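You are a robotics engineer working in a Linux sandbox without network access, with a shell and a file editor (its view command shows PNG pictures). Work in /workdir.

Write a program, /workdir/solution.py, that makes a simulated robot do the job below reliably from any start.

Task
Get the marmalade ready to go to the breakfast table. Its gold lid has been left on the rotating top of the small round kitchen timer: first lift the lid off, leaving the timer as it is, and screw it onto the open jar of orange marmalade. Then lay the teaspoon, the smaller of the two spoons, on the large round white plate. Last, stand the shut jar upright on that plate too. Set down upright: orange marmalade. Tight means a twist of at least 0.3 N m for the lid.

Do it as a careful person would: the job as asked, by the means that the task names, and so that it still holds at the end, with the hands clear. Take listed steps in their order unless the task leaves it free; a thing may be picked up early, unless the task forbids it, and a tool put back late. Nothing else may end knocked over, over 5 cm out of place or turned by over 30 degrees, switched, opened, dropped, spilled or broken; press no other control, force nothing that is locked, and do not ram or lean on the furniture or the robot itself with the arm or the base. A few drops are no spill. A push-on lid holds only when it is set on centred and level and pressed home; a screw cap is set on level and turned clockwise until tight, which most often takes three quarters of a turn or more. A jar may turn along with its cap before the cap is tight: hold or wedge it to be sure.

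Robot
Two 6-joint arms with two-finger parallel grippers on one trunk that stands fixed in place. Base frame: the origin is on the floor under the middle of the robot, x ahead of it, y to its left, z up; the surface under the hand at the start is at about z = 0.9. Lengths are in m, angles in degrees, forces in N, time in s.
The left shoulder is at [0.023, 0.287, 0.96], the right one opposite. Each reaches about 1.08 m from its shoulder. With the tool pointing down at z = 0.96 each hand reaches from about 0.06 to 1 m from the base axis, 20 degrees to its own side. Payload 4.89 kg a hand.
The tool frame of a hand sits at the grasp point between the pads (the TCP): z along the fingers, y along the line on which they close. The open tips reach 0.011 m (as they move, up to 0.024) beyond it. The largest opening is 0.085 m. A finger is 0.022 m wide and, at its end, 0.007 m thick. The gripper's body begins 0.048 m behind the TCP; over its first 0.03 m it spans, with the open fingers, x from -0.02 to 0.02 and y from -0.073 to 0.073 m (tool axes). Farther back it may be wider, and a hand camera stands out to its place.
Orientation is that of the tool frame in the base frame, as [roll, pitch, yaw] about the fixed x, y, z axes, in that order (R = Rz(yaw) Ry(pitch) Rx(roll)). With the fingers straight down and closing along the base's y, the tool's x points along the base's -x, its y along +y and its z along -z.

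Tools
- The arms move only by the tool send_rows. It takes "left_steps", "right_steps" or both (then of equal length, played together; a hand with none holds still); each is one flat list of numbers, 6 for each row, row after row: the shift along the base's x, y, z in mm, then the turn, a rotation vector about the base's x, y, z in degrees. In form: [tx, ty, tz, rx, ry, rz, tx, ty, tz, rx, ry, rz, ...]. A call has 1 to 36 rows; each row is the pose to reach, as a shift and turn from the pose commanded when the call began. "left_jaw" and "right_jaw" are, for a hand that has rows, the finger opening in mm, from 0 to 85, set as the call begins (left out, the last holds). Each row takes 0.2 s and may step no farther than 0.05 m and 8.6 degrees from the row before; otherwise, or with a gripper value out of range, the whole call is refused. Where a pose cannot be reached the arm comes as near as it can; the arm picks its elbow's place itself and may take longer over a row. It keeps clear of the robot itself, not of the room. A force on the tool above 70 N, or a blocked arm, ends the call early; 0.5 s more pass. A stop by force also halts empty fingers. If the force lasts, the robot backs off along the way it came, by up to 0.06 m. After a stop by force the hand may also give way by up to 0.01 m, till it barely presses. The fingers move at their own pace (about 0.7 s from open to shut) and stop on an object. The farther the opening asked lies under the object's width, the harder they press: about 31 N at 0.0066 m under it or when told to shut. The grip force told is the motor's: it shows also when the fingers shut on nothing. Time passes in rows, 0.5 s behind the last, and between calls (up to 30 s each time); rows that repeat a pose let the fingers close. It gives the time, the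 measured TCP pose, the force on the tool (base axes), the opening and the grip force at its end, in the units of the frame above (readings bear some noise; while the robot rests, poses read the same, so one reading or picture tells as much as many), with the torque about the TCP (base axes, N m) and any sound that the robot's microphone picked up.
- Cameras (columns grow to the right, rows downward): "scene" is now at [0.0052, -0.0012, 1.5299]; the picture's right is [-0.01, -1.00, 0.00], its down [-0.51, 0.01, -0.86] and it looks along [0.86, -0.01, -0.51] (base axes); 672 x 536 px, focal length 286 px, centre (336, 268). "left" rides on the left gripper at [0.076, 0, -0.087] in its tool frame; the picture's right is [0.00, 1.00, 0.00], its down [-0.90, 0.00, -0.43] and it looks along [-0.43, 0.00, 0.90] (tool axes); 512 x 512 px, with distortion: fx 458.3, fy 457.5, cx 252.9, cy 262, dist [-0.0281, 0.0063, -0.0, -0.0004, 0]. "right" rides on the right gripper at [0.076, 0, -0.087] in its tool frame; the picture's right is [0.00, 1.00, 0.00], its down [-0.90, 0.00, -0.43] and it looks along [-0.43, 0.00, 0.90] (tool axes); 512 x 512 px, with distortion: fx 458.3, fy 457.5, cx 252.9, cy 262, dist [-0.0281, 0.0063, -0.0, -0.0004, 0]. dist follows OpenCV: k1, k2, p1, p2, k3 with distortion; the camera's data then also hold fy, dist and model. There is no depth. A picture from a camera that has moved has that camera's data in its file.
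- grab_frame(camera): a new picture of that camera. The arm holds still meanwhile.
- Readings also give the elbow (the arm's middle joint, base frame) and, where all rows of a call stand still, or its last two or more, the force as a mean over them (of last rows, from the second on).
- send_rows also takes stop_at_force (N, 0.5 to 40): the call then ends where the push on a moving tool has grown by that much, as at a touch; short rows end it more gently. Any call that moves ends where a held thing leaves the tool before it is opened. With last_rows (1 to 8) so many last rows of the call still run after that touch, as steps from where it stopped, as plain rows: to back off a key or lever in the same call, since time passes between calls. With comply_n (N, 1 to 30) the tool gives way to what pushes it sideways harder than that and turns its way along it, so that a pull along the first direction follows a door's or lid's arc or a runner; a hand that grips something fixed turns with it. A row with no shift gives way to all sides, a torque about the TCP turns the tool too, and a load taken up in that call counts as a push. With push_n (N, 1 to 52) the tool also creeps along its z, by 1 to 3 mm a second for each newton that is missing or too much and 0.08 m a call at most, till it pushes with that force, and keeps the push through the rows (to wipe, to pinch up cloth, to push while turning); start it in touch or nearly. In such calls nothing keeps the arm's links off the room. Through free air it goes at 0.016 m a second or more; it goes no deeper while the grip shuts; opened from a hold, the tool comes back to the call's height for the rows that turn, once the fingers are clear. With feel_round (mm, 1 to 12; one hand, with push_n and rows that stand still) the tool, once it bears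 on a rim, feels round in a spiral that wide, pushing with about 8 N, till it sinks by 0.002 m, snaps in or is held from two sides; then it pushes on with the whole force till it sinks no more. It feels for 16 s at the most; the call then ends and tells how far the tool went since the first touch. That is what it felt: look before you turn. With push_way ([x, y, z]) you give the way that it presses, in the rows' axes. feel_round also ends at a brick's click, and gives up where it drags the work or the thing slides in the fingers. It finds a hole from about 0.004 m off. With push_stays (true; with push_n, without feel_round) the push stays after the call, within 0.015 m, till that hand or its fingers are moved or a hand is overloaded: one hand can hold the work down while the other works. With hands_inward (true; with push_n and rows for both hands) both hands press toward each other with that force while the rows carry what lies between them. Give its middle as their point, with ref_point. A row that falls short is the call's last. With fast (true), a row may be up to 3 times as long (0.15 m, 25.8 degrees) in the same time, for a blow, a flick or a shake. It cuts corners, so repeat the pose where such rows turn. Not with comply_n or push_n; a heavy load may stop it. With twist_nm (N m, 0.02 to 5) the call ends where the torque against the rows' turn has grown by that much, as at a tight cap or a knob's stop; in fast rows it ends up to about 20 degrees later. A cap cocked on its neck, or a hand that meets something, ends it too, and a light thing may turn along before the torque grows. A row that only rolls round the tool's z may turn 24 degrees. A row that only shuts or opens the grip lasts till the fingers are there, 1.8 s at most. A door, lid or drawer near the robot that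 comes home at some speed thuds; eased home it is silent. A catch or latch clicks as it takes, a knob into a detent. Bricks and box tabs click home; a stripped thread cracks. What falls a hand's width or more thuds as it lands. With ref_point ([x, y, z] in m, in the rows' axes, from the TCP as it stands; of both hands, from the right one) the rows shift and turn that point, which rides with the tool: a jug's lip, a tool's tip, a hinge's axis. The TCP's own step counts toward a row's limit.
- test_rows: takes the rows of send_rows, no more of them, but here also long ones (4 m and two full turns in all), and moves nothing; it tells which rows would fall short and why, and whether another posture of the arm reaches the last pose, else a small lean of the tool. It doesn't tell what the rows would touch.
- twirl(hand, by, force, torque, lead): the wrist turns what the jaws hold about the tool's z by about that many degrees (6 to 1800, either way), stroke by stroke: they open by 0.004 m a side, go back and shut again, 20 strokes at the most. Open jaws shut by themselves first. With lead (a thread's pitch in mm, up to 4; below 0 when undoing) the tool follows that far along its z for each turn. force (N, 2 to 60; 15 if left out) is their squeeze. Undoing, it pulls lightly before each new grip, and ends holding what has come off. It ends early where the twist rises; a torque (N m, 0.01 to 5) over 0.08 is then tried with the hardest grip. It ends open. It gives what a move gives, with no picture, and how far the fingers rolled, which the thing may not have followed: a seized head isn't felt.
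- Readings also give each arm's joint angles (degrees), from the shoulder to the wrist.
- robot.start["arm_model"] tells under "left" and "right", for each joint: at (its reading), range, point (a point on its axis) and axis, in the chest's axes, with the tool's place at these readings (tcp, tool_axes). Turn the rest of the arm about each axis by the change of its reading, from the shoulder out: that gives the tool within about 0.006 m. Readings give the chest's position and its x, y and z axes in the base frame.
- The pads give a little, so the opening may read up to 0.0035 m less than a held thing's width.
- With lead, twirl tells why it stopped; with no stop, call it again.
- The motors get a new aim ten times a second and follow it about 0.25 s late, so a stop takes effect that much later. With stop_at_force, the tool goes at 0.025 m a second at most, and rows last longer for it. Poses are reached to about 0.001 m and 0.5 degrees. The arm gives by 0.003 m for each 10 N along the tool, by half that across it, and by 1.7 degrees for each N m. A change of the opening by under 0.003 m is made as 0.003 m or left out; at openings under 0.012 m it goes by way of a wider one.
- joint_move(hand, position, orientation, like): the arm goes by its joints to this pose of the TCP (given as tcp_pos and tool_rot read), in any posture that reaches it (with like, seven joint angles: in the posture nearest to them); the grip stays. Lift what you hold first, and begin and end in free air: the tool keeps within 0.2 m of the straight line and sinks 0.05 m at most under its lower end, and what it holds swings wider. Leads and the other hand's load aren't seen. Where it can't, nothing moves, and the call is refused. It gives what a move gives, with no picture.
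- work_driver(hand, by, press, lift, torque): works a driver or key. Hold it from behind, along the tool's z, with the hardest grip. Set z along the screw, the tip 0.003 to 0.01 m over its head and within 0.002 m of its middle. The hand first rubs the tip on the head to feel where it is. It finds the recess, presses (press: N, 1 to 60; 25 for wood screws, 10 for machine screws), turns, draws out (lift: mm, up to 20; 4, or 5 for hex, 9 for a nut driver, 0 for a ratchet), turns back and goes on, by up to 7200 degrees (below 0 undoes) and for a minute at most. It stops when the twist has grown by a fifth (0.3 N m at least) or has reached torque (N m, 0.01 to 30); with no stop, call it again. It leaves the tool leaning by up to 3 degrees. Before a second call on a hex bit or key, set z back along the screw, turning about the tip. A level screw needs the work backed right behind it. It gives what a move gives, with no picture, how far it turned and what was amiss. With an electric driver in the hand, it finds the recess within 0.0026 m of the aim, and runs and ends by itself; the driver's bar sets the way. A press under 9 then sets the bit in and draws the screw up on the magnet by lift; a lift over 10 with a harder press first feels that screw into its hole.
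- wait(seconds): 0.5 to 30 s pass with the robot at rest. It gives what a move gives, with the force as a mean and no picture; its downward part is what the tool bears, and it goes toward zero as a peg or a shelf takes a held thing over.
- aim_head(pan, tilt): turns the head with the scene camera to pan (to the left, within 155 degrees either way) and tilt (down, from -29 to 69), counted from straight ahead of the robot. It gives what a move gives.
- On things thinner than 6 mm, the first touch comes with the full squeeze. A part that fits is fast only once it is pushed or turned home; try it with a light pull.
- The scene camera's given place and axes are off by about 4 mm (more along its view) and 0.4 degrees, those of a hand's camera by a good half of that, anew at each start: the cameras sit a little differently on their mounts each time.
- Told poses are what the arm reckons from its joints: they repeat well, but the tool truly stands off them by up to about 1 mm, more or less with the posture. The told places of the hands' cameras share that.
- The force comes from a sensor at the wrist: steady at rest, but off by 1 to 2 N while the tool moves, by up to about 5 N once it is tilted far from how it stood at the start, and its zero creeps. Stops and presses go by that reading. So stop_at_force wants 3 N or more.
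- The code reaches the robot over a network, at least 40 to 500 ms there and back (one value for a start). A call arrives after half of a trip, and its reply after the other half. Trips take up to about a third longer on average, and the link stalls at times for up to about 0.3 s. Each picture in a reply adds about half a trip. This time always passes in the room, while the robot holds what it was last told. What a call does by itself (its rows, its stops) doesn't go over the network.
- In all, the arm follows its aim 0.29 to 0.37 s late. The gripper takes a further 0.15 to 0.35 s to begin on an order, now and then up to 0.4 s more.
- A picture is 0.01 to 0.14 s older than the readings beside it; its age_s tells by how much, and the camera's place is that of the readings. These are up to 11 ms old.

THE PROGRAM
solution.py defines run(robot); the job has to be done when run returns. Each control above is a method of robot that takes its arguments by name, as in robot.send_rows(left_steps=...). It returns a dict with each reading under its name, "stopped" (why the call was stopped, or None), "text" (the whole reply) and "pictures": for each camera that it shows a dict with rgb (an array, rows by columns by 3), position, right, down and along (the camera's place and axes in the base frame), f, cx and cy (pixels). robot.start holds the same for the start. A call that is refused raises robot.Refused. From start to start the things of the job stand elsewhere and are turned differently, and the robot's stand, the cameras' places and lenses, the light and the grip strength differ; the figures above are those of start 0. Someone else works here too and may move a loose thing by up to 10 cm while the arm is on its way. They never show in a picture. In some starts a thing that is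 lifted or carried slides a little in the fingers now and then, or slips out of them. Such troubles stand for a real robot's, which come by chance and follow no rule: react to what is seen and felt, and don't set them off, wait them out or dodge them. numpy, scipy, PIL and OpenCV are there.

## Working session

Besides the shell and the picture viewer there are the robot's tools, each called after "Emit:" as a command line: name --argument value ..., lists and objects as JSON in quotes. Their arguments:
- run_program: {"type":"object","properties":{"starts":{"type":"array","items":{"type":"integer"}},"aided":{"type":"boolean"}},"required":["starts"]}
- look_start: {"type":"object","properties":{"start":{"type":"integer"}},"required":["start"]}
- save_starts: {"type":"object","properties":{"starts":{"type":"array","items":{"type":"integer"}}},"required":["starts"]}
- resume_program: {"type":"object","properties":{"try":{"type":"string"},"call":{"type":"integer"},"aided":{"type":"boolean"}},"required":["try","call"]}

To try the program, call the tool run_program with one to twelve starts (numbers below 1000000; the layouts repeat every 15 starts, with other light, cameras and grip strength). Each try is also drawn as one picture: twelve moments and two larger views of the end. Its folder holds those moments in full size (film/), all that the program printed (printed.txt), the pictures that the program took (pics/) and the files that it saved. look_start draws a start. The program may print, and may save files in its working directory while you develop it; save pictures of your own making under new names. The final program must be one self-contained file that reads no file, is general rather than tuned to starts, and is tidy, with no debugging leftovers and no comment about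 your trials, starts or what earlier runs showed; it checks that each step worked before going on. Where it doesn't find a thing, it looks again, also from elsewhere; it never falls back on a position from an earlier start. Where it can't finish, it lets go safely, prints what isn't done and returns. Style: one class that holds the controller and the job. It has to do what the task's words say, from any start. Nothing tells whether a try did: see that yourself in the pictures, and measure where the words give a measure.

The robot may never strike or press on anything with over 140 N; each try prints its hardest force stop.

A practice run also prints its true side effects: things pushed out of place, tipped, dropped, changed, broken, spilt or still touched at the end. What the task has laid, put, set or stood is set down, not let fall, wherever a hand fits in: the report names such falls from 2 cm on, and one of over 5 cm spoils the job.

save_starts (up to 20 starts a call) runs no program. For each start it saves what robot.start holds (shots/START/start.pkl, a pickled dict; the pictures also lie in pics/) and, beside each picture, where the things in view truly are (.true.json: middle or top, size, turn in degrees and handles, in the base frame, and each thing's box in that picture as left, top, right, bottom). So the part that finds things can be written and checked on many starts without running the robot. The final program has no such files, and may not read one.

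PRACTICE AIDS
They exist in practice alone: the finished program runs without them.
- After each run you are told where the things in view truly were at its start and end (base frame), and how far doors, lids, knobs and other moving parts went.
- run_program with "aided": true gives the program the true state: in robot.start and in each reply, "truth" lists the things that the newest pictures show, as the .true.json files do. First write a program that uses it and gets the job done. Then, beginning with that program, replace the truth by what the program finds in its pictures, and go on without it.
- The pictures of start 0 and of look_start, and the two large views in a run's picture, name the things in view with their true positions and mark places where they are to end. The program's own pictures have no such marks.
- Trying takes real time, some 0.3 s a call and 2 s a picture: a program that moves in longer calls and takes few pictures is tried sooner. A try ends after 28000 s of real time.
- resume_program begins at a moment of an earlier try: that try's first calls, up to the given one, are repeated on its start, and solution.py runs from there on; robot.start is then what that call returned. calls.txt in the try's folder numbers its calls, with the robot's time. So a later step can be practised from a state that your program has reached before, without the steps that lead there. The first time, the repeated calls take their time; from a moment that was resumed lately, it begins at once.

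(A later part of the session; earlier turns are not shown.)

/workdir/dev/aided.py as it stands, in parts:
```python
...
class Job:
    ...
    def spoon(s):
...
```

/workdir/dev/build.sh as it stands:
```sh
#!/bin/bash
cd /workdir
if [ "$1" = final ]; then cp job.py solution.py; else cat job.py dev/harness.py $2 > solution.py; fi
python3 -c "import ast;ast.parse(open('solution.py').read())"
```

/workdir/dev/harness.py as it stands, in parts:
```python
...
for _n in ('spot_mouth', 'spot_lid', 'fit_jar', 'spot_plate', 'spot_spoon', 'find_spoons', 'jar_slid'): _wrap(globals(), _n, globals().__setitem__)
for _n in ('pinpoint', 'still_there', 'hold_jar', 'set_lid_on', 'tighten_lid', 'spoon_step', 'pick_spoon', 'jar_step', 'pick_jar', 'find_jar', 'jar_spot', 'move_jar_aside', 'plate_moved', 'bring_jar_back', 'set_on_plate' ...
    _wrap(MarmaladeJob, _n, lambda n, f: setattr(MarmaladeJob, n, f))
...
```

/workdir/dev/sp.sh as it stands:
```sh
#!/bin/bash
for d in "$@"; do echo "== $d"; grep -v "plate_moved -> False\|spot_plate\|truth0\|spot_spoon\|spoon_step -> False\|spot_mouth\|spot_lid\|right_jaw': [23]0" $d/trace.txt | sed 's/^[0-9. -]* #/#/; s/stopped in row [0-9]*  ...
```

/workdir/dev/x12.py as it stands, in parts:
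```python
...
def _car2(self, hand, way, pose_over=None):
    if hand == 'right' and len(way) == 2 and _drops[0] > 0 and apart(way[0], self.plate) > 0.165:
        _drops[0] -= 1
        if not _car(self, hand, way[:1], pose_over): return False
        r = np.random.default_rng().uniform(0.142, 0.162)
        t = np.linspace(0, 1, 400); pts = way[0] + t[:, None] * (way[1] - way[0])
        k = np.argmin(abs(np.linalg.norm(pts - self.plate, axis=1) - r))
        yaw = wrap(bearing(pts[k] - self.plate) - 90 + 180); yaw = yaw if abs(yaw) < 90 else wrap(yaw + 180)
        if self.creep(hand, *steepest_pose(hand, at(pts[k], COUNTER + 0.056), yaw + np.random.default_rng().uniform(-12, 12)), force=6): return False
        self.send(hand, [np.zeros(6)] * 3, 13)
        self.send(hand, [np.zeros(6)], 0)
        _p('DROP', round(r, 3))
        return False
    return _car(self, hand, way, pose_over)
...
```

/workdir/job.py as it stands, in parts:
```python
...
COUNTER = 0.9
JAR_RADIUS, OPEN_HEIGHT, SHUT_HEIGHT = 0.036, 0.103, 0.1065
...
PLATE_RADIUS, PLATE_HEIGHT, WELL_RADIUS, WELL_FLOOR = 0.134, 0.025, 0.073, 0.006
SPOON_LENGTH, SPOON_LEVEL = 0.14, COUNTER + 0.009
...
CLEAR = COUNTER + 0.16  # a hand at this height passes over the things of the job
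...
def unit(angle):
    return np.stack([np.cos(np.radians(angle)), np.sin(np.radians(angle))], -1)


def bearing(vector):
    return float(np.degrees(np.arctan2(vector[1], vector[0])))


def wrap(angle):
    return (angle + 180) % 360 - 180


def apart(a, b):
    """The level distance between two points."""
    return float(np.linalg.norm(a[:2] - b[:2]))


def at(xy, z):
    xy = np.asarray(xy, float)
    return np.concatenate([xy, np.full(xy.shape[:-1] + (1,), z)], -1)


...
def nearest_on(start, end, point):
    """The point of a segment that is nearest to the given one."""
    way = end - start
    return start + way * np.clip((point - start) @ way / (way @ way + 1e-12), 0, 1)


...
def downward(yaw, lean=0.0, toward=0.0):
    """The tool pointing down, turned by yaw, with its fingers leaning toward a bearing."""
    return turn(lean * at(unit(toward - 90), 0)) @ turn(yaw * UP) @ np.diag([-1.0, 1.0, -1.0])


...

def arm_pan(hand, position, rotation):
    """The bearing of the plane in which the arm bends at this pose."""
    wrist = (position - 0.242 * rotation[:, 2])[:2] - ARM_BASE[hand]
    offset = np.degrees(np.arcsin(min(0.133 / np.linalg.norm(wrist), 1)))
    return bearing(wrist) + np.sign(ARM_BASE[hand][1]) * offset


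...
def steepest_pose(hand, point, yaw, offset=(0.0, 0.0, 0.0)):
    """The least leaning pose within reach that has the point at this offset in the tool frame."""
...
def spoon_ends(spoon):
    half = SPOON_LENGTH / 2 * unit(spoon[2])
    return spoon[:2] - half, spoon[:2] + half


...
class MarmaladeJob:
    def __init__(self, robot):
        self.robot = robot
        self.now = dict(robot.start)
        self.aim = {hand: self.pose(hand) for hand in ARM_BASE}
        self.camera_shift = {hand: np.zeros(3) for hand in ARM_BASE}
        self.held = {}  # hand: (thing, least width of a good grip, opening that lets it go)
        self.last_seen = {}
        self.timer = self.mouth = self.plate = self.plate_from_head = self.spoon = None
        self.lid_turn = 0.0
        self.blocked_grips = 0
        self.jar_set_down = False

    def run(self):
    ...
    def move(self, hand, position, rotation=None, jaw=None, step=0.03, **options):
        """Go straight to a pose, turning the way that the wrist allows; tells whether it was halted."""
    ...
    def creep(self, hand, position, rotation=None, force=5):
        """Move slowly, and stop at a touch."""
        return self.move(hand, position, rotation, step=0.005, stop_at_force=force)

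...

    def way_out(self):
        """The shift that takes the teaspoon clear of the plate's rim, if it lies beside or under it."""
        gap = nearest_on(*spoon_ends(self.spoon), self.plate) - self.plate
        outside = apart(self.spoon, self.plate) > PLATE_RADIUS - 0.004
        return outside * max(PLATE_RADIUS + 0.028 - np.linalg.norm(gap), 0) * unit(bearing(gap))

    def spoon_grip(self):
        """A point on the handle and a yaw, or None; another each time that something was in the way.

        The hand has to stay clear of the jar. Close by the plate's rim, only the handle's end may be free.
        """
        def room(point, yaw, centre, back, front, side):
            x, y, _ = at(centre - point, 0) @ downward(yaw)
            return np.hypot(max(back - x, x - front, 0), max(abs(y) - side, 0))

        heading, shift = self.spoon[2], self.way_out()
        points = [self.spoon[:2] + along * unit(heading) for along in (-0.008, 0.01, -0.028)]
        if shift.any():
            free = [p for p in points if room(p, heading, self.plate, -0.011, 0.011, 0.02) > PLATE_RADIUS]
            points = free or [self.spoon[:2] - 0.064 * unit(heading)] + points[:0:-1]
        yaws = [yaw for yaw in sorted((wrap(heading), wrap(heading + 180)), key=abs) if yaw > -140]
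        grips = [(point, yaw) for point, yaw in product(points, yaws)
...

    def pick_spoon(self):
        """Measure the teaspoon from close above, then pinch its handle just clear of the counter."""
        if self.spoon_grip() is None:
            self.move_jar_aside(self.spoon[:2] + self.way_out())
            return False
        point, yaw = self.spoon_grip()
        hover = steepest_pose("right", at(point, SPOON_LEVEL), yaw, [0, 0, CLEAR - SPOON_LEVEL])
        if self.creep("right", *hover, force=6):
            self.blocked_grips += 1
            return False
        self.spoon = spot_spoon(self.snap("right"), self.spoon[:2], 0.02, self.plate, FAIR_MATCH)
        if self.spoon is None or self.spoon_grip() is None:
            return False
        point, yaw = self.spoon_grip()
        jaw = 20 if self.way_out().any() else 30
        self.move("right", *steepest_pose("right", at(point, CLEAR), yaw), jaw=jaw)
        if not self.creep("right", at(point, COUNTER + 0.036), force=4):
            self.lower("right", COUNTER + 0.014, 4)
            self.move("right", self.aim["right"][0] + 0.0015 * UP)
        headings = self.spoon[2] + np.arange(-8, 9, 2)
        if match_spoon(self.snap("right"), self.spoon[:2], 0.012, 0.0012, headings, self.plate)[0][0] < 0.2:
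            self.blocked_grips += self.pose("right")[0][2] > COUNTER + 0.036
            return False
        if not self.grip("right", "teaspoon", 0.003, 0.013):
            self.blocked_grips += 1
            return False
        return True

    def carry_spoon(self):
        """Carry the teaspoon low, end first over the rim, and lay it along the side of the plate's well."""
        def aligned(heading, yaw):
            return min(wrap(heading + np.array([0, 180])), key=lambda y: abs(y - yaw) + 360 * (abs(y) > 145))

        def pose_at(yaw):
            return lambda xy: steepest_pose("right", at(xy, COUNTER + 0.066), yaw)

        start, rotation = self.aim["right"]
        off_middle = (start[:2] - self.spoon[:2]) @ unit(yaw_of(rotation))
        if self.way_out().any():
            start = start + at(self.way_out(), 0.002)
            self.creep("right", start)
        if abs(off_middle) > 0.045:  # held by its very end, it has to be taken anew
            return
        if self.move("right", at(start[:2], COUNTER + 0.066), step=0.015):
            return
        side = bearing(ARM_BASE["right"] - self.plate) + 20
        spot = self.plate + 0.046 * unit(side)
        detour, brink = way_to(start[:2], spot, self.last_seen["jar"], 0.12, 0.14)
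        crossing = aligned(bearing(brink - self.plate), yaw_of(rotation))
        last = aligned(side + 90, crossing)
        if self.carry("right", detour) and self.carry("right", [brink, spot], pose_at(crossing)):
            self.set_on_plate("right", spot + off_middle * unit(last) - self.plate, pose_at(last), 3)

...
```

Emit:
run_program --starts '[191,193,194,196,197,198]' --aided true

```text
start 191: the program ran to its end; ended at 199 s after 82 calls; force stops 0; side effects: none; picture: runs/040_start191/film.png
truly, at the start (base frame, m): orange marmalade jar middle [0.577, 0.009, 0.951], turned -8.0 degrees; teaspoon middle [0.556, -0.243, 0.907], turned 75.0 degrees; dinner plate middle [0.8, 0.01, 0.912], turned -90.0 degrees; kitchen timer middle [0.493, 0.21, 0.917], turned -141.0 degrees; lid middle [0.493, 0.21, 0.964], turned -141.0 degrees; dial middle [0.493, 0.21, 0.948], turned to 0.0 degrees (shut 0.0, open 355.0); mug middle [0.79, -0.32, 0.947], turned -125.0 degrees; tumbler middle [0.65, -0.52, 0.946], turned -90.0 degrees; cereal bowl middle [0.865, 0.265, 0.934], turned -90.0 degrees; spoon middle [0.805, 0.385, 0.909], turned -16.0 degrees; cutlery drawer middle [0.659, 0.2, 0.754], slid to 0.0 (shut 0.0, open 0.4)
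truly, at the end (base frame, m): orange marmalade jar middle [0.577, 0.009, 0.951], turned -8.0 degrees; teaspoon middle [0.774, -0.026, 0.913], turned -42.0 degrees; dinner plate middle [0.8, 0.01, 0.912], turned -90.0 degrees; kitchen timer middle [0.493, 0.21, 0.917], turned -141.0 degrees; lid middle [0.493, 0.21, 0.964], turned -141.0 degrees; dial middle [0.493, 0.21, 0.948], turned to 0.0 degrees (shut 0.0, open 355.0); mug middle [0.79, -0.32, 0.947], turned -125.0 degrees; kettle lid middle [1.051, -0.223, 1.115], turned to -0.0 degrees (shut 0.0, open 82.0); kettle switch middle [0.953, -0.275, 0.938], turned to 0.0 degrees (shut 0.0, open 14.0); cereal bowl middle [0.865, 0.265, 0.934], turned -90.0 degrees; kettle middle [1.05, -0.251, 1.014], turned -90.0 degrees; teapot lid middle [1.081, 0.146, 1.029], turned -78.0 degrees
truly, parts that move: dial turns from 0 (shut) to 355 (open) degrees: 0 at the start, 0 to 0 on the way, 0 at the end; cutlery drawer slides from 0 (shut) to 400 (open) mm: 0 at the start, 0 to 0 on the way, 0 at the end; kettle lid turns from 0 (shut) to 82 (open) degrees: -0 at the start, -0 to -0 on the way, -0 at the end; kettle switch turns from 0 (shut) to 14 (open) degrees: 0 at the start, 0 to 0 on the way, 0 at the end; food cupboard door turns from 0 (shut) to 100 (open) degrees: 0 at the start, 0 to 0 on the way, 0 at the end
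laid

start 193: the program ran to its end; ended at 291 s after 117 calls; force stops 0; side effects: none; picture: runs/040_start193/film.png
truly, at the start (base frame, m): orange marmalade jar middle [0.51, 0.019, 0.951], turned 31.0 degrees; teaspoon middle [0.598, -0.178, 0.907], turned -168.0 degrees; dinner plate middle [0.8, 0.01, 0.912], turned -90.0 degrees; kitchen timer middle [0.65, 0.244, 0.917], turned -118.0 degrees; lid middle [0.65, 0.244, 0.964], turned -118.0 degrees; dial middle [0.65, 0.244, 0.948], turned to 0.0 degrees (shut 0.0, open 355.0); mug middle [0.79, -0.32, 0.947], turned -125.0 degrees; tumbler middle [0.65, -0.52, 0.946], turned -90.0 degrees; kettle switch middle [0.953, -0.276, 0.938], turned to 0.0 degrees (shut 0.0, open 14.0)
truly, at the end (base frame, m): orange marmalade jar middle [0.51, 0.019, 0.951], turned 31.0 degrees; teaspoon middle [0.697, -0.1, 0.907], turned 133.0 degrees; dinner plate middle [0.8, 0.01, 0.912], turned -90.0 degrees; kitchen timer middle [0.65, 0.244, 0.917], turned -118.0 degrees; tumbler middle [0.65, -0.52, 0.946], turned -90.0 degrees; lid middle [0.65, 0.244, 0.964], turned -118.0 degrees; dial middle [0.65, 0.244, 0.948], turned to 0.0 degrees (shut 0.0, open 355.0); dish brush middle [0.78, -0.55, 0.92], turned -82.0 degrees
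truly, parts that move: dial turns from 0 (shut) to 355 (open) degrees: 0 at the start, 0 to 0 on the way, 0 at the end; kettle switch turns from 0 (shut) to 14 (open) degrees: 0 at the start, 0 to 0 on the way, 0 at the end; cutlery drawer slides from 0 (shut) to 400 (open) mm: 0 at the start, 0 to 0 on the way, 0 at the end; kettle lid turns from 0 (shut) to 82 (open) degrees: -0 at the start, -0 to -0 on the way, -0 at the end
the teaspoon could not be laid down

start 194: the program ran to its end; ended at 162 s after 64 calls; force stops 0; side effects: none; picture: runs/040_start194/film.png
truly, at the start (base frame, m): orange marmalade jar middle [0.573, 0.029, 0.951], turned 114.0 degrees; teaspoon middle [0.612, -0.234, 0.907], turned -72.0 degrees; dinner plate middle [0.876, 0.026, 0.912], turned 180.0 degrees; kitchen timer middle [0.792, 0.261, 0.917], turned -169.0 degrees; lid middle [0.792, 0.261, 0.964], turned -170.0 degrees; mug middle [0.84, -0.32, 0.947], turned -125.0 degrees; dial middle [0.792, 0.261, 0.948], turned to 0.0 degrees (shut 0.0, open 355.0)
truly, at the end (base frame, m): orange marmalade jar middle [0.573, 0.029, 0.951], turned 114.0 degrees; teaspoon middle [0.847, -0.005, 0.915], turned -39.0 degrees; dinner plate middle [0.876, 0.026, 0.912], turned 180.0 degrees; kitchen timer middle [0.792, 0.261, 0.917], turned -169.0 degrees; mug middle [0.84, -0.32, 0.947], turned -125.0 degrees; lid middle [0.792, 0.261, 0.964], turned -170.0 degrees; dial middle [0.792, 0.261, 0.948], turned to 0.0 degrees (shut 0.0, open 355.0); kettle lid middle [1.101, -0.223, 1.115], turned to -0.0 degrees (shut 0.0, open 82.0); kettle switch middle [1.003, -0.275, 0.938], turned to 0.0 degrees (shut 0.0, open 14.0); cereal bowl middle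 [0.915, 0.265, 0.934], turned -90.0 degrees; kettle middle [1.1, -0.251, 1.014], turned -90.0 degrees; teapot lid middle [1.131, 0.146, 1.029], turned -78.0 degrees
truly, parts that move: dial turns from 0 (shut) to 355 (open) degrees: 0 at the start, 0 to 0 on the way, 0 at the end; cutlery drawer slides from 0 (shut) to 400 (open) mm: 0 at the start, 0 to 0 on the way, 0 at the end; kettle lid turns from 0 (shut) to 82 (open) degrees: -0 at the start, -0 to -0 on the way, -0 at the end; kettle switch turns from 0 (shut) to 14 (open) degrees: 0 at the start, 0 to 0 on the way, 0 at the end; food cupboard door turns from 0 (shut) to 100 (open) degrees: 0 at the start, 0 to 0 on the way, 0 at the end
laid

start 196: the program ran to its end; ended at 347 s after 126 calls; force stops 0; side effects: teaspoon was let fall 3 cm into its place; picture: runs/040_start196/film.png
truly, at the start (base frame, m): orange marmalade jar middle [0.596, 0.056, 0.951], turned -51.0 degrees; teaspoon middle [0.609, -0.226, 0.907], turned -115.0 degrees; dinner plate middle [0.807, 0.04, 0.912], turned 90.0 degrees; kitchen timer middle [0.659, 0.302, 0.917], turned -100.0 degrees; lid middle [0.659, 0.302, 0.964], turned -100.0 degrees; dial middle [0.659, 0.302, 0.948], turned to 0.0 degrees (shut 0.0, open 355.0); mug middle [0.79, -0.27, 0.947], turned -125.0 degrees; cereal bowl middle [0.865, 0.315, 0.934], turned -90.0 degrees; tumbler middle [0.65, -0.47, 0.946], turned -90.0 degrees; spoon middle [0.805, 0.435, 0.909], turned -16.0 degrees; cutlery drawer middle [0.659, 0.25, 0.754], slid to 0.0 (shut 0.0, open 0.4)
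truly, at the end (base frame, m): orange marmalade jar middle [0.596, 0.056, 0.951], turned -51.0 degrees; teaspoon middle [0.699, -0.061, 0.907], turned 141.0 degrees; dinner plate middle [0.807, 0.04, 0.912], turned 90.0 degrees; kitchen timer middle [0.659, 0.302, 0.917], turned -100.0 degrees; tumbler middle [0.65, -0.47, 0.946], turned -90.0 degrees; lid middle [0.659, 0.302, 0.964], turned -100.0 degrees; dial middle [0.659, 0.302, 0.948], turned to 0.0 degrees (shut 0.0, open 355.0); dish brush middle [0.78, -0.5, 0.92], turned -82.0 degrees
truly, parts that move: dial turns from 0 (shut) to 355 (open) degrees: 0 at the start, 0 to 0 on the way, 0 at the end; cutlery drawer slides from 0 (shut) to 400 (open) mm: 0 at the start, 0 to 0 on the way, 0 at the end; kettle lid turns from 0 (shut) to 82 (open) degrees: -0 at the start, -0 to -0 on the way, -0 at the end; kettle switch turns from 0 (shut) to 14 (open) degrees: 0 at the start, 0 to 0 on the way, 0 at the end; food cupboard door turns from 0 (shut) to 100 (open) degrees: 0 at the start, 0 to 0 on the way, 0 at the end
the teaspoon could not be laid down

start 197: the program ran to its end; ended at 250 s after 103 calls; force stops 0; side effects: none; picture: runs/040_start197/film.png
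truly, at the start (base frame, m): orange marmalade jar middle [0.576, -0.028, 0.951], turned -76.0 degrees; teaspoon middle [0.632, -0.275, 0.907], turned -179.0 degrees; dinner plate middle [0.85, 0.01, 0.912], turned -90.0 degrees; kitchen timer middle [0.709, 0.227, 0.917], turned 62.0 degrees; lid middle [0.709, 0.227, 0.964], turned 62.0 degrees; dial middle [0.709, 0.227, 0.948], turned to 0.0 degrees (shut 0.0, open 355.0); cutlery drawer middle [0.709, 0.2, 0.754], slid to 0.0 (shut 0.0, open 0.4)
truly, at the end (base frame, m): orange marmalade jar middle [0.576, -0.028, 0.951], turned -76.0 degrees; teaspoon middle [0.825, -0.022, 0.913], turned 142.0 degrees; dinner plate middle [0.85, 0.01, 0.912], turned -90.0 degrees; kitchen timer middle [0.709, 0.227, 0.917], turned 62.0 degrees; lid middle [0.709, 0.227, 0.964], turned 62.0 degrees; mug middle [0.84, -0.32, 0.947], turned -125.0 degrees; dial middle [0.709, 0.227, 0.948], turned to 0.0 degrees (shut 0.0, open 355.0); kettle lid middle [1.1, -0.224, 1.115], turned to -0.0 degrees (shut 0.0, open 82.0); kettle switch middle [1.003, -0.276, 0.938], turned to 0.0 degrees (shut 0.0, open 14.0); cereal bowl middle [0.915, 0.265, 0.934], turned -90.0 degrees; kettle middle [1.1, -0.252, 1.014], turned -90.0 degrees
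truly, parts that move: dial turns from 0 (shut) to 355 (open) degrees: 0 at the start, 0 to 0 on the way, 0 at the end; cutlery drawer slides from 0 (shut) to 400 (open) mm: 0 at the start, 0 to 0 on the way, 0 at the end; kettle lid turns from 0 (shut) to 82 (open) degrees: -0 at the start, -0 to -0 on the way, -0 at the end; kettle switch turns from 0 (shut) to 14 (open) degrees: 0 at the start, 0 to 0 on the way, 0 at the end; food cupboard door turns from 0 (shut) to 100 (open) degrees: 0 at the start, 0 to 0 on the way, 0 at the end
laid

start 198: the program ran to its end; ended at 297 s after 117 calls; force stops 0; side effects: none; picture: runs/040_start198/film.png
truly, at the start (base frame, m): orange marmalade jar middle [0.555, -0.029, 0.951], turned 153.0 degrees; teaspoon middle [0.597, -0.22, 0.907], turned 46.0 degrees; dinner plate middle [0.8, 0.01, 0.912], turned -90.0 degrees; kitchen timer middle [0.54, 0.231, 0.917], turned -23.0 degrees; lid middle [0.54, 0.231, 0.964], turned -23.0 degrees; dial middle [0.54, 0.231, 0.948], turned to 0.0 degrees (shut 0.0, open 355.0)
truly, at the end (base frame, m): orange marmalade jar middle [0.555, -0.029, 0.951], turned 153.0 degrees; teaspoon middle [0.703, -0.103, 0.907], turned -40.0 degrees; dinner plate middle [0.8, 0.01, 0.912], turned -90.0 degrees; kitchen timer middle [0.54, 0.231, 0.917], turned -23.0 degrees; tumbler middle [0.65, -0.52, 0.946], turned -90.0 degrees; lid middle [0.54, 0.231, 0.964], turned -23.0 degrees; dial middle [0.54, 0.231, 0.948], turned to 0.0 degrees (shut 0.0, open 355.0); dish brush middle [0.78, -0.55, 0.92], turned -82.0 degrees
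truly, parts that move: dial turns from 0 (shut) to 355 (open) degrees: 0 at the start, 0 to 0 on the way, 0 at the end; kettle lid turns from 0 (shut) to 82 (open) degrees: -0 at the start, -0 to -0 on the way, -0 at the end; kettle switch turns from 0 (shut) to 14 (open) degrees: 0 at the start, 0 to 0 on the way, 0 at the end; food cupboard door turns from 0 (shut) to 100 (open) degrees: 0 at the start, 0 to 0 on the way, 0 at the end; cutlery drawer slides from 0 (shut) to 400 (open) mm: 0 at the start, 0 to 0 on the way, 0 at the end
the teaspoon could not be laid down
```

```bash
cd /workdir && for s in 193 196 198 197; do dev/sp.sh runs/040_start$s | grep -v "spoon_step\|jar_spot\|pick_spoon" | cut -c1-100 | sed -n '1p;/DROP/,$p' | head -32; done
```

```text
== runs/040_start193
DROP 0.145
#42 pic14 FS 1.4945,[0.6954, -0.1023],135.0000
#44 pic15 FS 0.6015,[0.6929, -0.0997],136.0000
#51 pic19 FS 1.4687,[0.6958, -0.1027],135.0000
#53 pic20 FS 0.6229,[0.6933, -0.1002],135.0000
#60 pic24 FS 1.4805,[0.6946, -0.1031],135.0000
#62 pic25 FS 0.6255,[0.6929, -0.0997],135.0000
#69 pic29 FS 1.4195,[0.6958, -0.1027],135.0000
#71 pic30 FS 0.6265,[0.6933, -0.1002],135.0000
#78 pic34 FS 1.4484,[0.6963, -0.1031],135.0000
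#80 pic35 FS 0.6322,[0.6933, -0.1002],135.0000
#87 pic39 FS 1.4388,[0.6959, -0.1027],134.0000
#89 pic40 FS 0.5993,[0.6933, -0.1001],135.0000
#96 pic44 FS 1.4289,[0.6946, -0.1031],135.0000
#98 pic45 FS 0.6446,[0.6938, -0.1005],135.0000
#105 pic49 FS 1.4104,[0.6959, -0.1027],134.0000
#107 pic50 FS 0.6034,[0.6934, -0.1001],135.0000
#114 pic54 FS 1.4225,[0.6955, -0.1022],135.0000
#116 pic55 FS 0.6318,[0.6929, -0.0997],135.0000
== runs/040_start196
DROP 0.147
#60 pic21 FS 1.3262,[0.7007, -0.0619],141.0000
#62 pic22 FS 0.6459,[0.6982, -0.0612],143.0000
#69 pic26 FS 1.3619,[0.7019, -0.0591],145.0000
#71 pic27 FS 0.6694,[0.6991, -0.0606],141.0000
#78 pic31 FS 1.3396,[0.701, -0.0612],141.0000
#80 pic32 FS 0.6499,[0.6985, -0.0605],142.0000
#87 pic36 FS 1.3496,[0.7008, -0.0621],141.0000
#89 pic37 FS 0.6581,[0.698, -0.0597],141.0000
#96 pic41 FS 1.3390,[0.7004, -0.0612],141.0000
#98 pic42 FS 0.6733,[0.6979, -0.0606],142.0000
#105 pic46 FS 1.3157,[0.6993, -0.0614],142.0000
#107 pic47 FS 0.6451,[0.6995, -0.0602],141.0000
#114 pic51 FS 1.3654,[0.7015, -0.0593],145.0000
#116 pic52 FS 0.6567,[0.6982, -0.0595],141.0000
#123 pic56 FS 1.3277,[0.7004, -0.0617],141.0000
#125 pic57 FS 0.6564,[0.6986, -0.0601],141.0000
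== runs/040_start198
DROP 0.147
#42 pic14 FS 1.4572,[0.7015, -0.1046],319.0000
#44 pic15 FS 0.6954,[0.7048, -0.1035],322.0000
#51 pic19 FS 1.4638,[0.7015, -0.1046],319.0000
#53 pic20 FS 0.6856,[0.7059, -0.1037],323.0000
#60 pic24 FS 1.4176,[0.7024, -0.1054],319.0000
#62 pic25 FS 0.7157,[0.7053, -0.1038],322.0000
#69 pic29 FS 1.4440,[0.7013, -0.1029],321.0000
#71 pic30 FS 0.7039,[0.7053, -0.1047],321.0000
#78 pic34 FS 1.4597,[0.7028, -0.1058],319.0000
#80 pic35 FS 0.7077,[0.7047, -0.1043],321.0000
#87 pic39 FS 1.4607,[0.7019, -0.105],319.0000
#89 pic40 FS 0.7045,[0.7038, -0.1035],321.0000
#96 pic44 FS 1.4394,[0.7019, -0.105],319.0000
#98 pic45 FS 0.6926,[0.7047, -0.1043],321.0000
#105 pic49 FS 1.4693,[0.7019, -0.105],319.0000
#107 pic50 FS 0.7049,[0.7038, -0.1035],321.0000
#114 pic54 FS 1.4521,[0.7019, -0.105],319.0000
#116 pic55 FS 0.6982,[0.7047, -0.1034],322.0000
== runs/040_start197
DROP 0.158
#42 pic14 FS 1.3248,[0.7574, -0.1206],158.0000
#44 pic15 FS 1.4963,[0.7534, -0.121],160.0000
#47 t123.6 right {'saf': 4} tcp [0.7613, -0.1233, 0.9241] w 0.02 STOP  TOUCH 
CLOSE 0.62
T [0.757, -0.119, 0.911] yaw 150.0 tilt 86
#50 t126.9 right {'right_jaw': 0} tcp [0.7611, -0.1234, 0.9251] w 0.0028  
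T [0.757, -0.117, 0.907] yaw 135.0 tilt 0
#60 pic20 FS 1.3785,[0.7581, -0.1204],135.0000
#62 pic21 FS 1.6941,[0.7564, -0.1145],136.0000
T [0.697, -0.167, 0.907] yaw 109.0 tilt 18
#64 t162.6 right {'saf': 4} tcp [0.7621, -0.1206, 0.939] w 0.0196 STOP  TOUCH 
CLOSE 0.21
#66 t164.5 right {'right_jaw': 0} tcp [0.762, -0.1206, 0.9392] w 0.0  
#76 pic26 FS 1.2798,[0.698, -0.1707],109.0000
#78 pic27 FS 1.5182,[0.6988, -0.1729],109.0000
#80 pic28 FS 1.4928,[0.6928, -0.1687],110.0000
#83 t207.1 right {'saf': 4} tcp [0.6898, -0.1588, 0.9234] w 0.0304 STOP  TOUCH 
CLOSE 0.83
T [0.694, -0.168, 0.907] yaw 109.0 tilt 7
#86 t210.5 right {'right_jaw': 0} tcp [0.6898, -0.1589, 0.9245] w 0.006  
T [0.694, -0.168, 0.949] yaw 109.0 tilt 7
T [0.716, -0.133, 0.949] yaw 44.0 tilt 7
T [0.815, -0.035, 0.948] yaw 44.0 tilt 7
T [0.821, -0.027, 0.948] yaw 137.0 tilt 7
T [0.821, -0.027, 0.916] yaw 138.0 tilt 3
#92 t231.0 right {'saf': 3} tcp [0.8135, -0.0197, 0.9327] w 0.006 STOP  TOUCH 
T [0.825, -0.022, 0.913] yaw 142.0 tilt 18
#94 pic31 set_on_plate -> True
#103 pic35 FS 1.6064,[0.8278, -0.0222],142.0000
```

```bash
cd /workdir && python3 - <<'E'
s=open('job.py').read()
s=s.replace('''        point, yaw = self.spoon_grip()
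        hover = steepest_pose("right", at(point, SPOON_LEVEL), yaw, [0, 0, CLEAR - SPOON_LEVEL])
''','''        _, yaw = self.spoon_grip()
        hover = steepest_pose("right", at(self.spoon[:2], SPOON_LEVEL), yaw, [0, 0, CLEAR - SPOON_LEVEL])
''')
open('job.py','w').write(s)
E
sed -i 's/0.142, 0.162/0.142, 0.152/' dev/x12.py; dev/build.sh dev dev/x12.py
```

```text
(no output)
```

Emit:
run_program --starts '[193,196,198,199,200]' --aided true

```text
start 193: the program ran to its end; ended at 428 s after 184 calls; force stops 0; side effects: none; picture: runs/041_start193/film.png
truly, at the start (base frame, m): orange marmalade jar middle [0.51, 0.019, 0.951], turned 31.0 degrees; teaspoon middle [0.598, -0.178, 0.907], turned -168.0 degrees; dinner plate middle [0.8, 0.01, 0.912], turned -90.0 degrees; kitchen timer middle [0.65, 0.244, 0.917], turned -118.0 degrees; lid middle [0.65, 0.244, 0.964], turned -118.0 degrees; dial middle [0.65, 0.244, 0.948], turned to 0.0 degrees (shut 0.0, open 355.0); mug middle [0.79, -0.32, 0.947], turned -125.0 degrees; tumbler middle [0.65, -0.52, 0.946], turned -90.0 degrees; kettle switch middle [0.953, -0.276, 0.938], turned to 0.0 degrees (shut 0.0, open 14.0)
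truly, at the end (base frame, m): orange marmalade jar middle [0.51, 0.019, 0.951], turned 31.0 degrees; teaspoon middle [0.701, -0.098, 0.907], turned 141.0 degrees; dinner plate middle [0.8, 0.01, 0.912], turned -90.0 degrees; kitchen timer middle [0.65, 0.244, 0.917], turned -118.0 degrees; tumbler middle [0.65, -0.52, 0.946], turned -90.0 degrees; lid middle [0.65, 0.244, 0.964], turned -118.0 degrees; dial middle [0.65, 0.244, 0.948], turned to 0.0 degrees (shut 0.0, open 355.0); dish brush middle [0.78, -0.55, 0.92], turned -82.0 degrees
truly, parts that move: dial turns from 0 (shut) to 355 (open) degrees: 0 at the start, 0 to 0 on the way, 0 at the end; kettle switch turns from 0 (shut) to 14 (open) degrees: 0 at the start, 0 to 0 on the way, 0 at the end; cutlery drawer slides from 0 (shut) to 400 (open) mm: 0 at the start, 0 to 0 on the way, 0 at the end; kettle lid turns from 0 (shut) to 82 (open) degrees: -0 at the start, -0 to -0 on the way, -0 at the end
the teaspoon could not be laid down

start 196: the program ran to its end; ended at 456 s after 174 calls; force stops 0; side effects: none; picture: runs/041_start196/film.png
truly, at the start (base frame, m): orange marmalade jar middle [0.596, 0.056, 0.951], turned -51.0 degrees; teaspoon middle [0.609, -0.226, 0.907], turned -115.0 degrees; dinner plate middle [0.807, 0.04, 0.912], turned 90.0 degrees; kitchen timer middle [0.659, 0.302, 0.917], turned -100.0 degrees; lid middle [0.659, 0.302, 0.964], turned -100.0 degrees; dial middle [0.659, 0.302, 0.948], turned to 0.0 degrees (shut 0.0, open 355.0); mug middle [0.79, -0.27, 0.947], turned -125.0 degrees; cereal bowl middle [0.865, 0.315, 0.934], turned -90.0 degrees; tumbler middle [0.65, -0.47, 0.946], turned -90.0 degrees; spoon middle [0.805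, 0.435, 0.909], turned -16.0 degrees; cutlery drawer middle [0.659, 0.25, 0.754], slid to 0.0 (shut 0.0, open 0.4)
truly, at the end (base frame, m): orange marmalade jar middle [0.596, 0.056, 0.951], turned -51.0 degrees; teaspoon middle [0.729, -0.076, 0.907], turned 147.0 degrees; dinner plate middle [0.806, 0.039, 0.912], turned 90.0 degrees; kitchen timer middle [0.659, 0.302, 0.917], turned -100.0 degrees; tumbler middle [0.65, -0.47, 0.946], turned -90.0 degrees; lid middle [0.659, 0.302, 0.964], turned -100.0 degrees; dial middle [0.659, 0.302, 0.948], turned to 0.0 degrees (shut 0.0, open 355.0); dish brush middle [0.78, -0.5, 0.92], turned -82.0 degrees
truly, parts that move: dial turns from 0 (shut) to 355 (open) degrees: 0 at the start, 0 to 0 on the way, 0 at the end; cutlery drawer slides from 0 (shut) to 400 (open) mm: 0 at the start, 0 to 0 on the way, 0 at the end; kettle lid turns from 0 (shut) to 82 (open) degrees: -0 at the start, -0 to -0 on the way, -0 at the end; kettle switch turns from 0 (shut) to 14 (open) degrees: 0 at the start, 0 to 0 on the way, 0 at the end; food cupboard door turns from 0 (shut) to 100 (open) degrees: 0 at the start, 0 to 0 on the way, 0 at the end
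the teaspoon could not be laid down

start 198: the program ran to its end; ended at 449 s after 189 calls; force stops 0; side effects: none; picture: runs/041_start198/film.png
truly, at the start (base frame, m): orange marmalade jar middle [0.555, -0.029, 0.951], turned 153.0 degrees; teaspoon middle [0.597, -0.22, 0.907], turned 46.0 degrees; dinner plate middle [0.8, 0.01, 0.912], turned -90.0 degrees; kitchen timer middle [0.54, 0.231, 0.917], turned -23.0 degrees; lid middle [0.54, 0.231, 0.964], turned -23.0 degrees; dial middle [0.54, 0.231, 0.948], turned to 0.0 degrees (shut 0.0, open 355.0)
truly, at the end (base frame, m): orange marmalade jar middle [0.555, -0.029, 0.951], turned 153.0 degrees; teaspoon middle [0.771, -0.026, 0.915], turned -39.0 degrees; dinner plate middle [0.8, 0.01, 0.912], turned -90.0 degrees; kitchen timer middle [0.54, 0.231, 0.917], turned -23.0 degrees; lid middle [0.54, 0.231, 0.964], turned -23.0 degrees; dial middle [0.54, 0.231, 0.948], turned to 0.0 degrees (shut 0.0, open 355.0); mug middle [0.79, -0.32, 0.947], turned -125.0 degrees; kettle lid middle [1.051, -0.223, 1.115], turned to -0.0 degrees (shut 0.0, open 82.0); kettle switch middle [0.953, -0.275, 0.938], turned to 0.0 degrees (shut 0.0, open 14.0); cereal bowl middle [0.865, 0.265, 0.934], turned -90.0 degrees; kettle middle [1.05, -0.251, 1.014], turned -90.0 degrees; teapot lid middle [1.081, 0.146, 1.029], turned -78.0 degrees
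truly, parts that move: dial turns from 0 (shut) to 355 (open) degrees: 0 at the start, 0 to 0 on the way, 0 at the end; kettle lid turns from 0 (shut) to 82 (open) degrees: -0 at the start, -0 to -0 on the way, -0 at the end; kettle switch turns from 0 (shut) to 14 (open) degrees: 0 at the start, 0 to 0 on the way, 0 at the end; food cupboard door turns from 0 (shut) to 100 (open) degrees: 0 at the start, 0 to 0 on the way, 0 at the end; cutlery drawer slides from 0 (shut) to 400 (open) mm: 0 at the start, 0 to 0 on the way, 0 at the end; utensil drawer slides from 0 (shut) to 400 (open) mm: 0 at the start, 0 to 0 on the way, 0 at the end
laid

start 199: the program ran to its end; ended at 559 s after 217 calls; force stops 0; side effects: none; picture: runs/041_start199/film.png
truly, at the start (base frame, m): orange marmalade jar middle [0.594, -0.023, 0.951], turned 14.0 degrees; teaspoon middle [0.57, -0.265, 0.907], turned 134.0 degrees; dinner plate middle [0.85, -0.04, 0.912], turned -90.0 degrees; kitchen timer middle [0.675, 0.235, 0.917], turned 143.0 degrees; mug middle [0.84, -0.37, 0.947], turned -125.0 degrees; lid middle [0.675, 0.235, 0.964], turned 143.0 degrees; dial middle [0.675, 0.235, 0.948], turned to 0.0 degrees (shut 0.0, open 355.0); tumbler middle [0.7, -0.57, 0.946], turned -90.0 degrees
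truly, at the end (base frame, m): orange marmalade jar middle [0.594, -0.023, 0.951], turned 14.0 degrees; teaspoon middle [0.743, -0.135, 0.907], turned 140.0 degrees; dinner plate middle [0.85, -0.04, 0.912], turned -90.0 degrees; kitchen timer middle [0.675, 0.235, 0.917], turned 143.0 degrees; tumbler middle [0.7, -0.57, 0.946], turned -90.0 degrees; lid middle [0.675, 0.235, 0.964], turned 143.0 degrees; dial middle [0.675, 0.235, 0.948], turned to 0.0 degrees (shut 0.0, open 355.0)
truly, parts that move: dial turns from 0 (shut) to 355 (open) degrees: 0 at the start, 0 to 0 on the way, 0 at the end; cutlery drawer slides from 0 (shut) to 400 (open) mm: 0 at the start, 0 to 0 on the way, 0 at the end; kettle lid turns from 0 (shut) to 82 (open) degrees: -0 at the start, -0 to -0 on the way, -0 at the end; kettle switch turns from 0 (shut) to 14 (open) degrees: 0 at the start, 0 to 0 on the way, 0 at the end; food cupboard door turns from 0 (shut) to 100 (open) degrees: 0 at the start, 0 to 0 on the way, 0 at the end; utensil drawer slides from 0 (shut) to 400 (open) mm: 0 at the start, 0 to 0 on the way, 0 at the end
the teaspoon could not be laid down

start 200: the program ran to its end; ended at 43 s after 19 calls; force stops 0; side effects: none; picture: runs/041_start200/film.png
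truly, at the start (base frame, m): orange marmalade jar middle [0.484, -0.084, 0.951], turned -122.0 degrees; teaspoon middle [0.566, -0.103, 0.907], turned -90.0 degrees; dinner plate middle [0.75, -0.04, 0.912], turned -90.0 degrees; kitchen timer middle [0.493, 0.117, 0.917], turned -146.0 degrees; lid middle [0.493, 0.117, 0.964], turned -146.0 degrees; mug middle [0.74, -0.37, 0.947], turned -125.0 degrees; dial middle [0.493, 0.117, 0.948], turned to 0.0 degrees (shut 0.0, open 355.0); tumbler middle [0.6, -0.57, 0.946], turned -90.0 degrees; kettle switch middle [0.903, -0.326, 0.938], turned to 0.0 degrees (shut 0.0, open 14.0); dish brush middle [0.73, -0.6, 0.92], turned -82.0 degrees
truly, at the end (base frame, m): orange marmalade jar middle [0.484, -0.084, 0.951], turned -122.0 degrees; teaspoon middle [0.566, -0.103, 0.907], turned -90.0 degrees; dinner plate middle [0.75, -0.04, 0.912], turned -90.0 degrees; kitchen timer middle [0.493, 0.117, 0.917], turned -146.0 degrees; lid middle [0.493, 0.117, 0.964], turned -146.0 degrees; dial middle [0.493, 0.117, 0.948], turned to 0.0 degrees (shut 0.0, open 355.0); mug middle [0.74, -0.37, 0.947], turned -125.0 degrees; milk pan middle [0.76, 0.62, 0.949], turned 90.0 degrees
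truly, parts that move: dial turns from 0 (shut) to 355 (open) degrees: 0 at the start, 0 to 0 on the way, 0 at the end; kettle switch turns from 0 (shut) to 14 (open) degrees: 0 at the start, 0 to 0 on the way, 0 at the end; kettle lid turns from 0 (shut) to 82 (open) degrees: -0 at the start, -0 to -0 on the way, -0 at the end
ASIDE wanted
```

```bash
cd /workdir && for s in 193 196 198 199; do dev/sp.sh runs/041_start$s | grep -v "spoon_step\|jar_spot\|pick_spoon" | cut -c1-100 | sed -n '1p;/DROP/,$p' | head -24; done
```

```text
== runs/041_start193
DROP 0.145
#42 pic14 FS 1.4405,[0.6978, -0.1003],141.0000
#44 pic15 FS 1.4037,[0.6963, -0.0966],142.0000
#46 t114.5 right {'saf': 4} tcp [0.7465, -0.137, 0.9426] w 0.02 STOP  TOUCH 
CLOSE 0.63
#48 t116.5 right {'right_jaw': 0} tcp [0.7465, -0.137, 0.9426] w 0.0  
#58 pic20 FS 1.4441,[0.6991, -0.1007],141.0000
#60 pic21 FS 1.6140,[0.706, -0.0971],141.0000
#62 t150.9 right {'saf': 4} tcp [0.7554, -0.1371, 0.9473] w 0.0195 STOP  TOUCH 
CLOSE 0.66
#64 t152.7 right {'right_jaw': 0} tcp [0.7554, -0.1372, 0.9475] w 0.0  
#74 pic26 FS 1.4198,[0.6989, -0.101],141.0000
#76 pic27 FS 1.3789,[0.6983, -0.0989],140.0000
#78 pic28 FS 1.4677,[0.6956, -0.0965],142.0000
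#80 t191.2 right {'saf': 4} tcp [0.7181, -0.1142, 0.9482] w 0.0203 STOP  TOUCH 
CLOSE 0.81
#82 t193.3 right {'right_jaw': 0} tcp [0.7181, -0.1141, 0.9482] w 0.0  
#92 pic33 FS 1.4190,[0.6985, -0.0992],140.0000
#94 pic34 FS 1.5555,[0.7056, -0.0973],140.0000
#96 t228.4 right {'saf': 4} tcp [0.7268, -0.1153, 0.9486] w 0.0195 STOP  TOUCH 
CLOSE 0.98
#98 t230.6 right {'right_jaw': 0} tcp [0.7268, -0.1153, 0.9486] w 0.0  
#108 pic39 FS 1.4173,[0.6979, -0.1006],142.0000
== runs/041_start196
DROP 0.147
#42 pic14 FS 1.3393,[0.7235, -0.0796],143.0000
#44 pic15 FS 1.6154,[0.7245, -0.0803],144.0000
#47 t130.7 right {'saf': 4} tcp [0.7763, -0.1181, 0.9247] w 0.0195 STOP  TOUCH 
CLOSE 0.61
T [0.726, -0.079, 0.909] yaw 144.0 tilt 4
#50 t134.8 right {'right_jaw': 0} tcp [0.7764, -0.1178, 0.9274] w 0.0  
T [0.729, -0.076, 0.909] yaw 147.0 tilt 7
T [0.729, -0.076, 0.907] yaw 147.0 tilt 5
#60 pic20 FS 1.4629,[0.7296, -0.0774],147.0000
#62 pic21 FS 1.3865,[0.7294, -0.0775],147.0000
#64 pic22 FS 1.1572,[0.7295, -0.0763],147.0000
#66 t177.7 right {'saf': 4} tcp [0.7835, -0.1111, 0.9486] w 0.0199 STOP  TOUCH 
CLOSE 0.65
#68 t180.1 right {'right_jaw': 0} tcp [0.7834, -0.1112, 0.9488] w 0.0  
#78 pic27 FS 1.4699,[0.7295, -0.0773],147.0000
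#80 pic28 FS 1.3764,[0.7293, -0.0776],147.0000
#82 pic29 FS 1.3682,[0.7279, -0.0765],147.0000
#84 t223.6 right {'saf': 4} tcp [0.7518, -0.092, 0.9497] w 0.0199 STOP  TOUCH 
CLOSE 0.68
#86 t226.0 right {'right_jaw': 0} tcp [0.7518, -0.092, 0.9496] w 0.0  
#96 pic34 FS 1.4590,[0.7283, -0.0763],147.0000
#98 pic35 FS 1.0928,[0.7289, -0.0761],147.0000
== runs/041_start198
DROP 0.149
#60 pic21 FS 1.4847,[0.7261, -0.1239],328.0000
#62 pic22 FS 1.5259,[0.7291, -0.1235],329.0000
#65 t164.4 right {'saf': 4} tcp [0.674, -0.0904, 0.9242] w 0.02 STOP  TOUCH 
CLOSE 0.65
#68 t167.9 right {'right_jaw': 0} tcp [0.674, -0.0905, 0.9267] w 0.0  
T [0.726, -0.117, 0.907] yaw -22.0 tilt 18
#78 pic27 FS 1.3109,[0.7291, -0.1215],335.0000
#80 pic28 FS 1.4785,[0.7263, -0.1188],337.0000
#82 pic29 FS 1.3998,[0.7279, -0.1196],336.0000
#84 t208.2 right {'saf': 4} tcp [0.7022, -0.1082, 0.9434] w 0.02 STOP  TOUCH 
CLOSE 0.71
#86 t210.3 right {'right_jaw': 0} tcp [0.7022, -0.1082, 0.9434] w 0.0  
#96 pic34 FS 1.4513,[0.7267, -0.1195],336.0000
#98 pic35 FS 1.4313,[0.73, -0.121],335.0000
#100 t244.8 right {'saf': 4} tcp [0.7052, -0.1085, 0.9466] w 0.0196 STOP  TOUCH 
CLOSE 0.81
#102 t247.1 right {'right_jaw': 0} tcp [0.7052, -0.1085, 0.9477] w 0.0  
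#112 pic40 FS 1.4044,[0.7256, -0.1185],337.0000
#114 pic41 FS 1.4632,[0.7283, -0.1198],336.0000
#116 t282.4 right {'saf': 4} tcp [0.737, -0.124, 0.9493] w 0.0196 STOP  TOUCH 
CLOSE 0.83
#118 t284.2 right {'right_jaw': 0} tcp [0.7369, -0.124, 0.9493] w 0.0  
== runs/041_start199
DROP 0.142
#43 pic14 FS 1.1683,[0.7372, -0.1321],143.0000
#45 pic15 FS 1.2461,[0.7375, -0.1308],139.0000
#47 t125.8 right {'saf': 4} tcp [0.7862, -0.173, 0.9488] w 0.0196 STOP  TOUCH 
CLOSE 0.46
#49 t128.0 right {'right_jaw': 0} tcp [0.7862, -0.173, 0.9488] w 0.0  
#59 pic20 FS 1.2132,[0.7392, -0.1339],142.0000
#61 pic21 FS 1.1600,[0.7377, -0.1328],142.0000
#63 pic22 FS 1.2724,[0.7418, -0.1363],140.0000
#65 t168.4 right {'saf': 4} tcp [0.7907, -0.1773, 0.9488] w 0.0196 STOP  TOUCH 
CLOSE 0.65
#67 t170.7 right {'right_jaw': 0} tcp [0.7907, -0.1773, 0.9489] w 0.0  
#77 pic27 FS 1.1922,[0.7391, -0.1343],142.0000
#79 pic28 FS 1.0866,[0.738, -0.1337],142.0000
#81 pic29 FS 1.4675,[0.7454, -0.1251],134.0000
#83 pic30 FS 1.2702,[0.7386, -0.1327],143.0000
#85 pic31 FS 1.1942,[0.7376, -0.1319],140.0000
#87 t229.0 right {'saf': 4} tcp [0.7592, -0.1495, 0.9485] w 0.02 STOP  TOUCH 
CLOSE 0.76
#89 t231.3 right {'right_jaw': 0} tcp [0.7592, -0.1495, 0.9485] w 0.0  
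#99 pic36 FS 1.2044,[0.7371, -0.1318],142.0000
#101 pic37 FS 1.2568,[0.7403, -0.1348],142.0000
#103 t267.0 right {'saf': 4} tcp [0.7624, -0.1522, 0.9485] w 0.0196 STOP  TOUCH 
```

```bash
cd /workdir && python3 - <<'E'
s=open('job.py').read()
a=s.index('    def way_out(self):')
b=s.index('    def pick_spoon(self):')
s=s[:a]+'''    def way_out(self):
        """The shift that takes the teaspoon clear of the plate's rim, if it lies beside or under it."""
        gap = nearest_on(*spoon_ends(self.spoon), self.plate) - self.plate
        outside = apart(self.spoon, self.plate) > PLATE_RADIUS - 0.004
        return outside * max(PLATE_RADIUS + 0.031 - np.linalg.norm(gap), 0) * unit(bearing(gap))

    def rim_in_way(self, point):
        """Whether a finger would come down on the plate's rim instead of beside the teaspoon."""
        return self.way_out().any() and clearance(FINGERS, point, self.spoon[2], self.plate) < PLATE_RADIUS

    def spoon_grip(self):
        """A point on the handle and a yaw, or None; another each time that something was in the way."""
        points = [self.spoon[:2] + along * unit(self.spoon[2]) for along in (-0.008, 0.01, -0.028)]
        points = [point for point in points if not self.rim_in_way(point)] or points
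        yaws = [yaw for yaw in sorted(wrap(self.spoon[2] + np.array([0, 180])), key=abs) if yaw > -140]
        grips = [(point, yaw) for point, yaw in product(points, yaws)
                 if all(clearance(HAND, place, yaw, self.last_seen["jar"]) > JAR_RADIUS + 0.004
                        for place in (point, point + self.way_out()))]
        return grips[self.blocked_grips % len(grips)] if grips else None

'''+s[b:]
s=s.replace('''        jaw = 20 if self.way_out().any() else 30
        self.move("right", *steepest_pose("right", at(point, CLEAR), yaw), jaw=jaw)
''','''        lack = np.linalg.norm(self.way_out())
        if self.rim_in_way(point) and lack < self.plate_play:
            self.plate_play -= lack
            self.nudge_plate(-self.way_out(), yaw)
            return False
        self.move("right", *steepest_pose("right", at(point, CLEAR), yaw), jaw=20 if lack else 30)
''')
s=s.replace('''    def carry_spoon(self):''','''    def nudge_plate(self, shift, yaw):
        """Push the plate a little, with shut fingers against the edge of its rim and above the teaspoon."""
        way, level = unit(bearing(shift)), COUNTER + 0.039
        start = self.plate - (PLATE_RADIUS + 0.017) * way
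        self.move("right", *steepest_pose("right", at(start, CLEAR), yaw), jaw=0)
        if not self.creep("right", at(start, level), force=4):
            self.creep("right", at(start + 0.009 * way + shift, level), force=15)
            self.move("right", self.aim["right"][0] - at(0.006 * way, 0))

    def carry_spoon(self):''')
s=s.replace('''        if abs(off_middle) > 0.045:  # held by its very end, it has to be taken anew
            return
''','')
s=s.replace('''def arm_pan(hand''','''def clearance(outline, position, yaw, point):
    """The level distance of a point from a part of the downward tool."""
    back, front, side = outline
    x, y, _ = at(point - position, 0) @ downward(yaw)
    return np.hypot(max(back - x, x - front, 0), max(abs(y) - side, 0))


def arm_pan(hand''')
s=s.replace('''SIGHT = ''','''HAND, FINGERS = (-0.045, 0.105, 0.067), (-0.011, 0.011, 0.025)  # outlines: least x, most x, most y
SIGHT = ''',1)
s=s.replace('''        self.blocked_grips = 0
''','''        self.blocked_grips = 0
        self.plate_play = 0.04  # how far the plate may still be nudged
''')
open('job.py','w').write(s)
E
awk 'length>110{print FILENAME": "FNR}' job.py; sed -i "s/'lift_jar')/'lift_jar', 'nudge_plate')/" dev/harness.py; dev/build.sh dev dev/x12.py
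```

```text
(no output)
```

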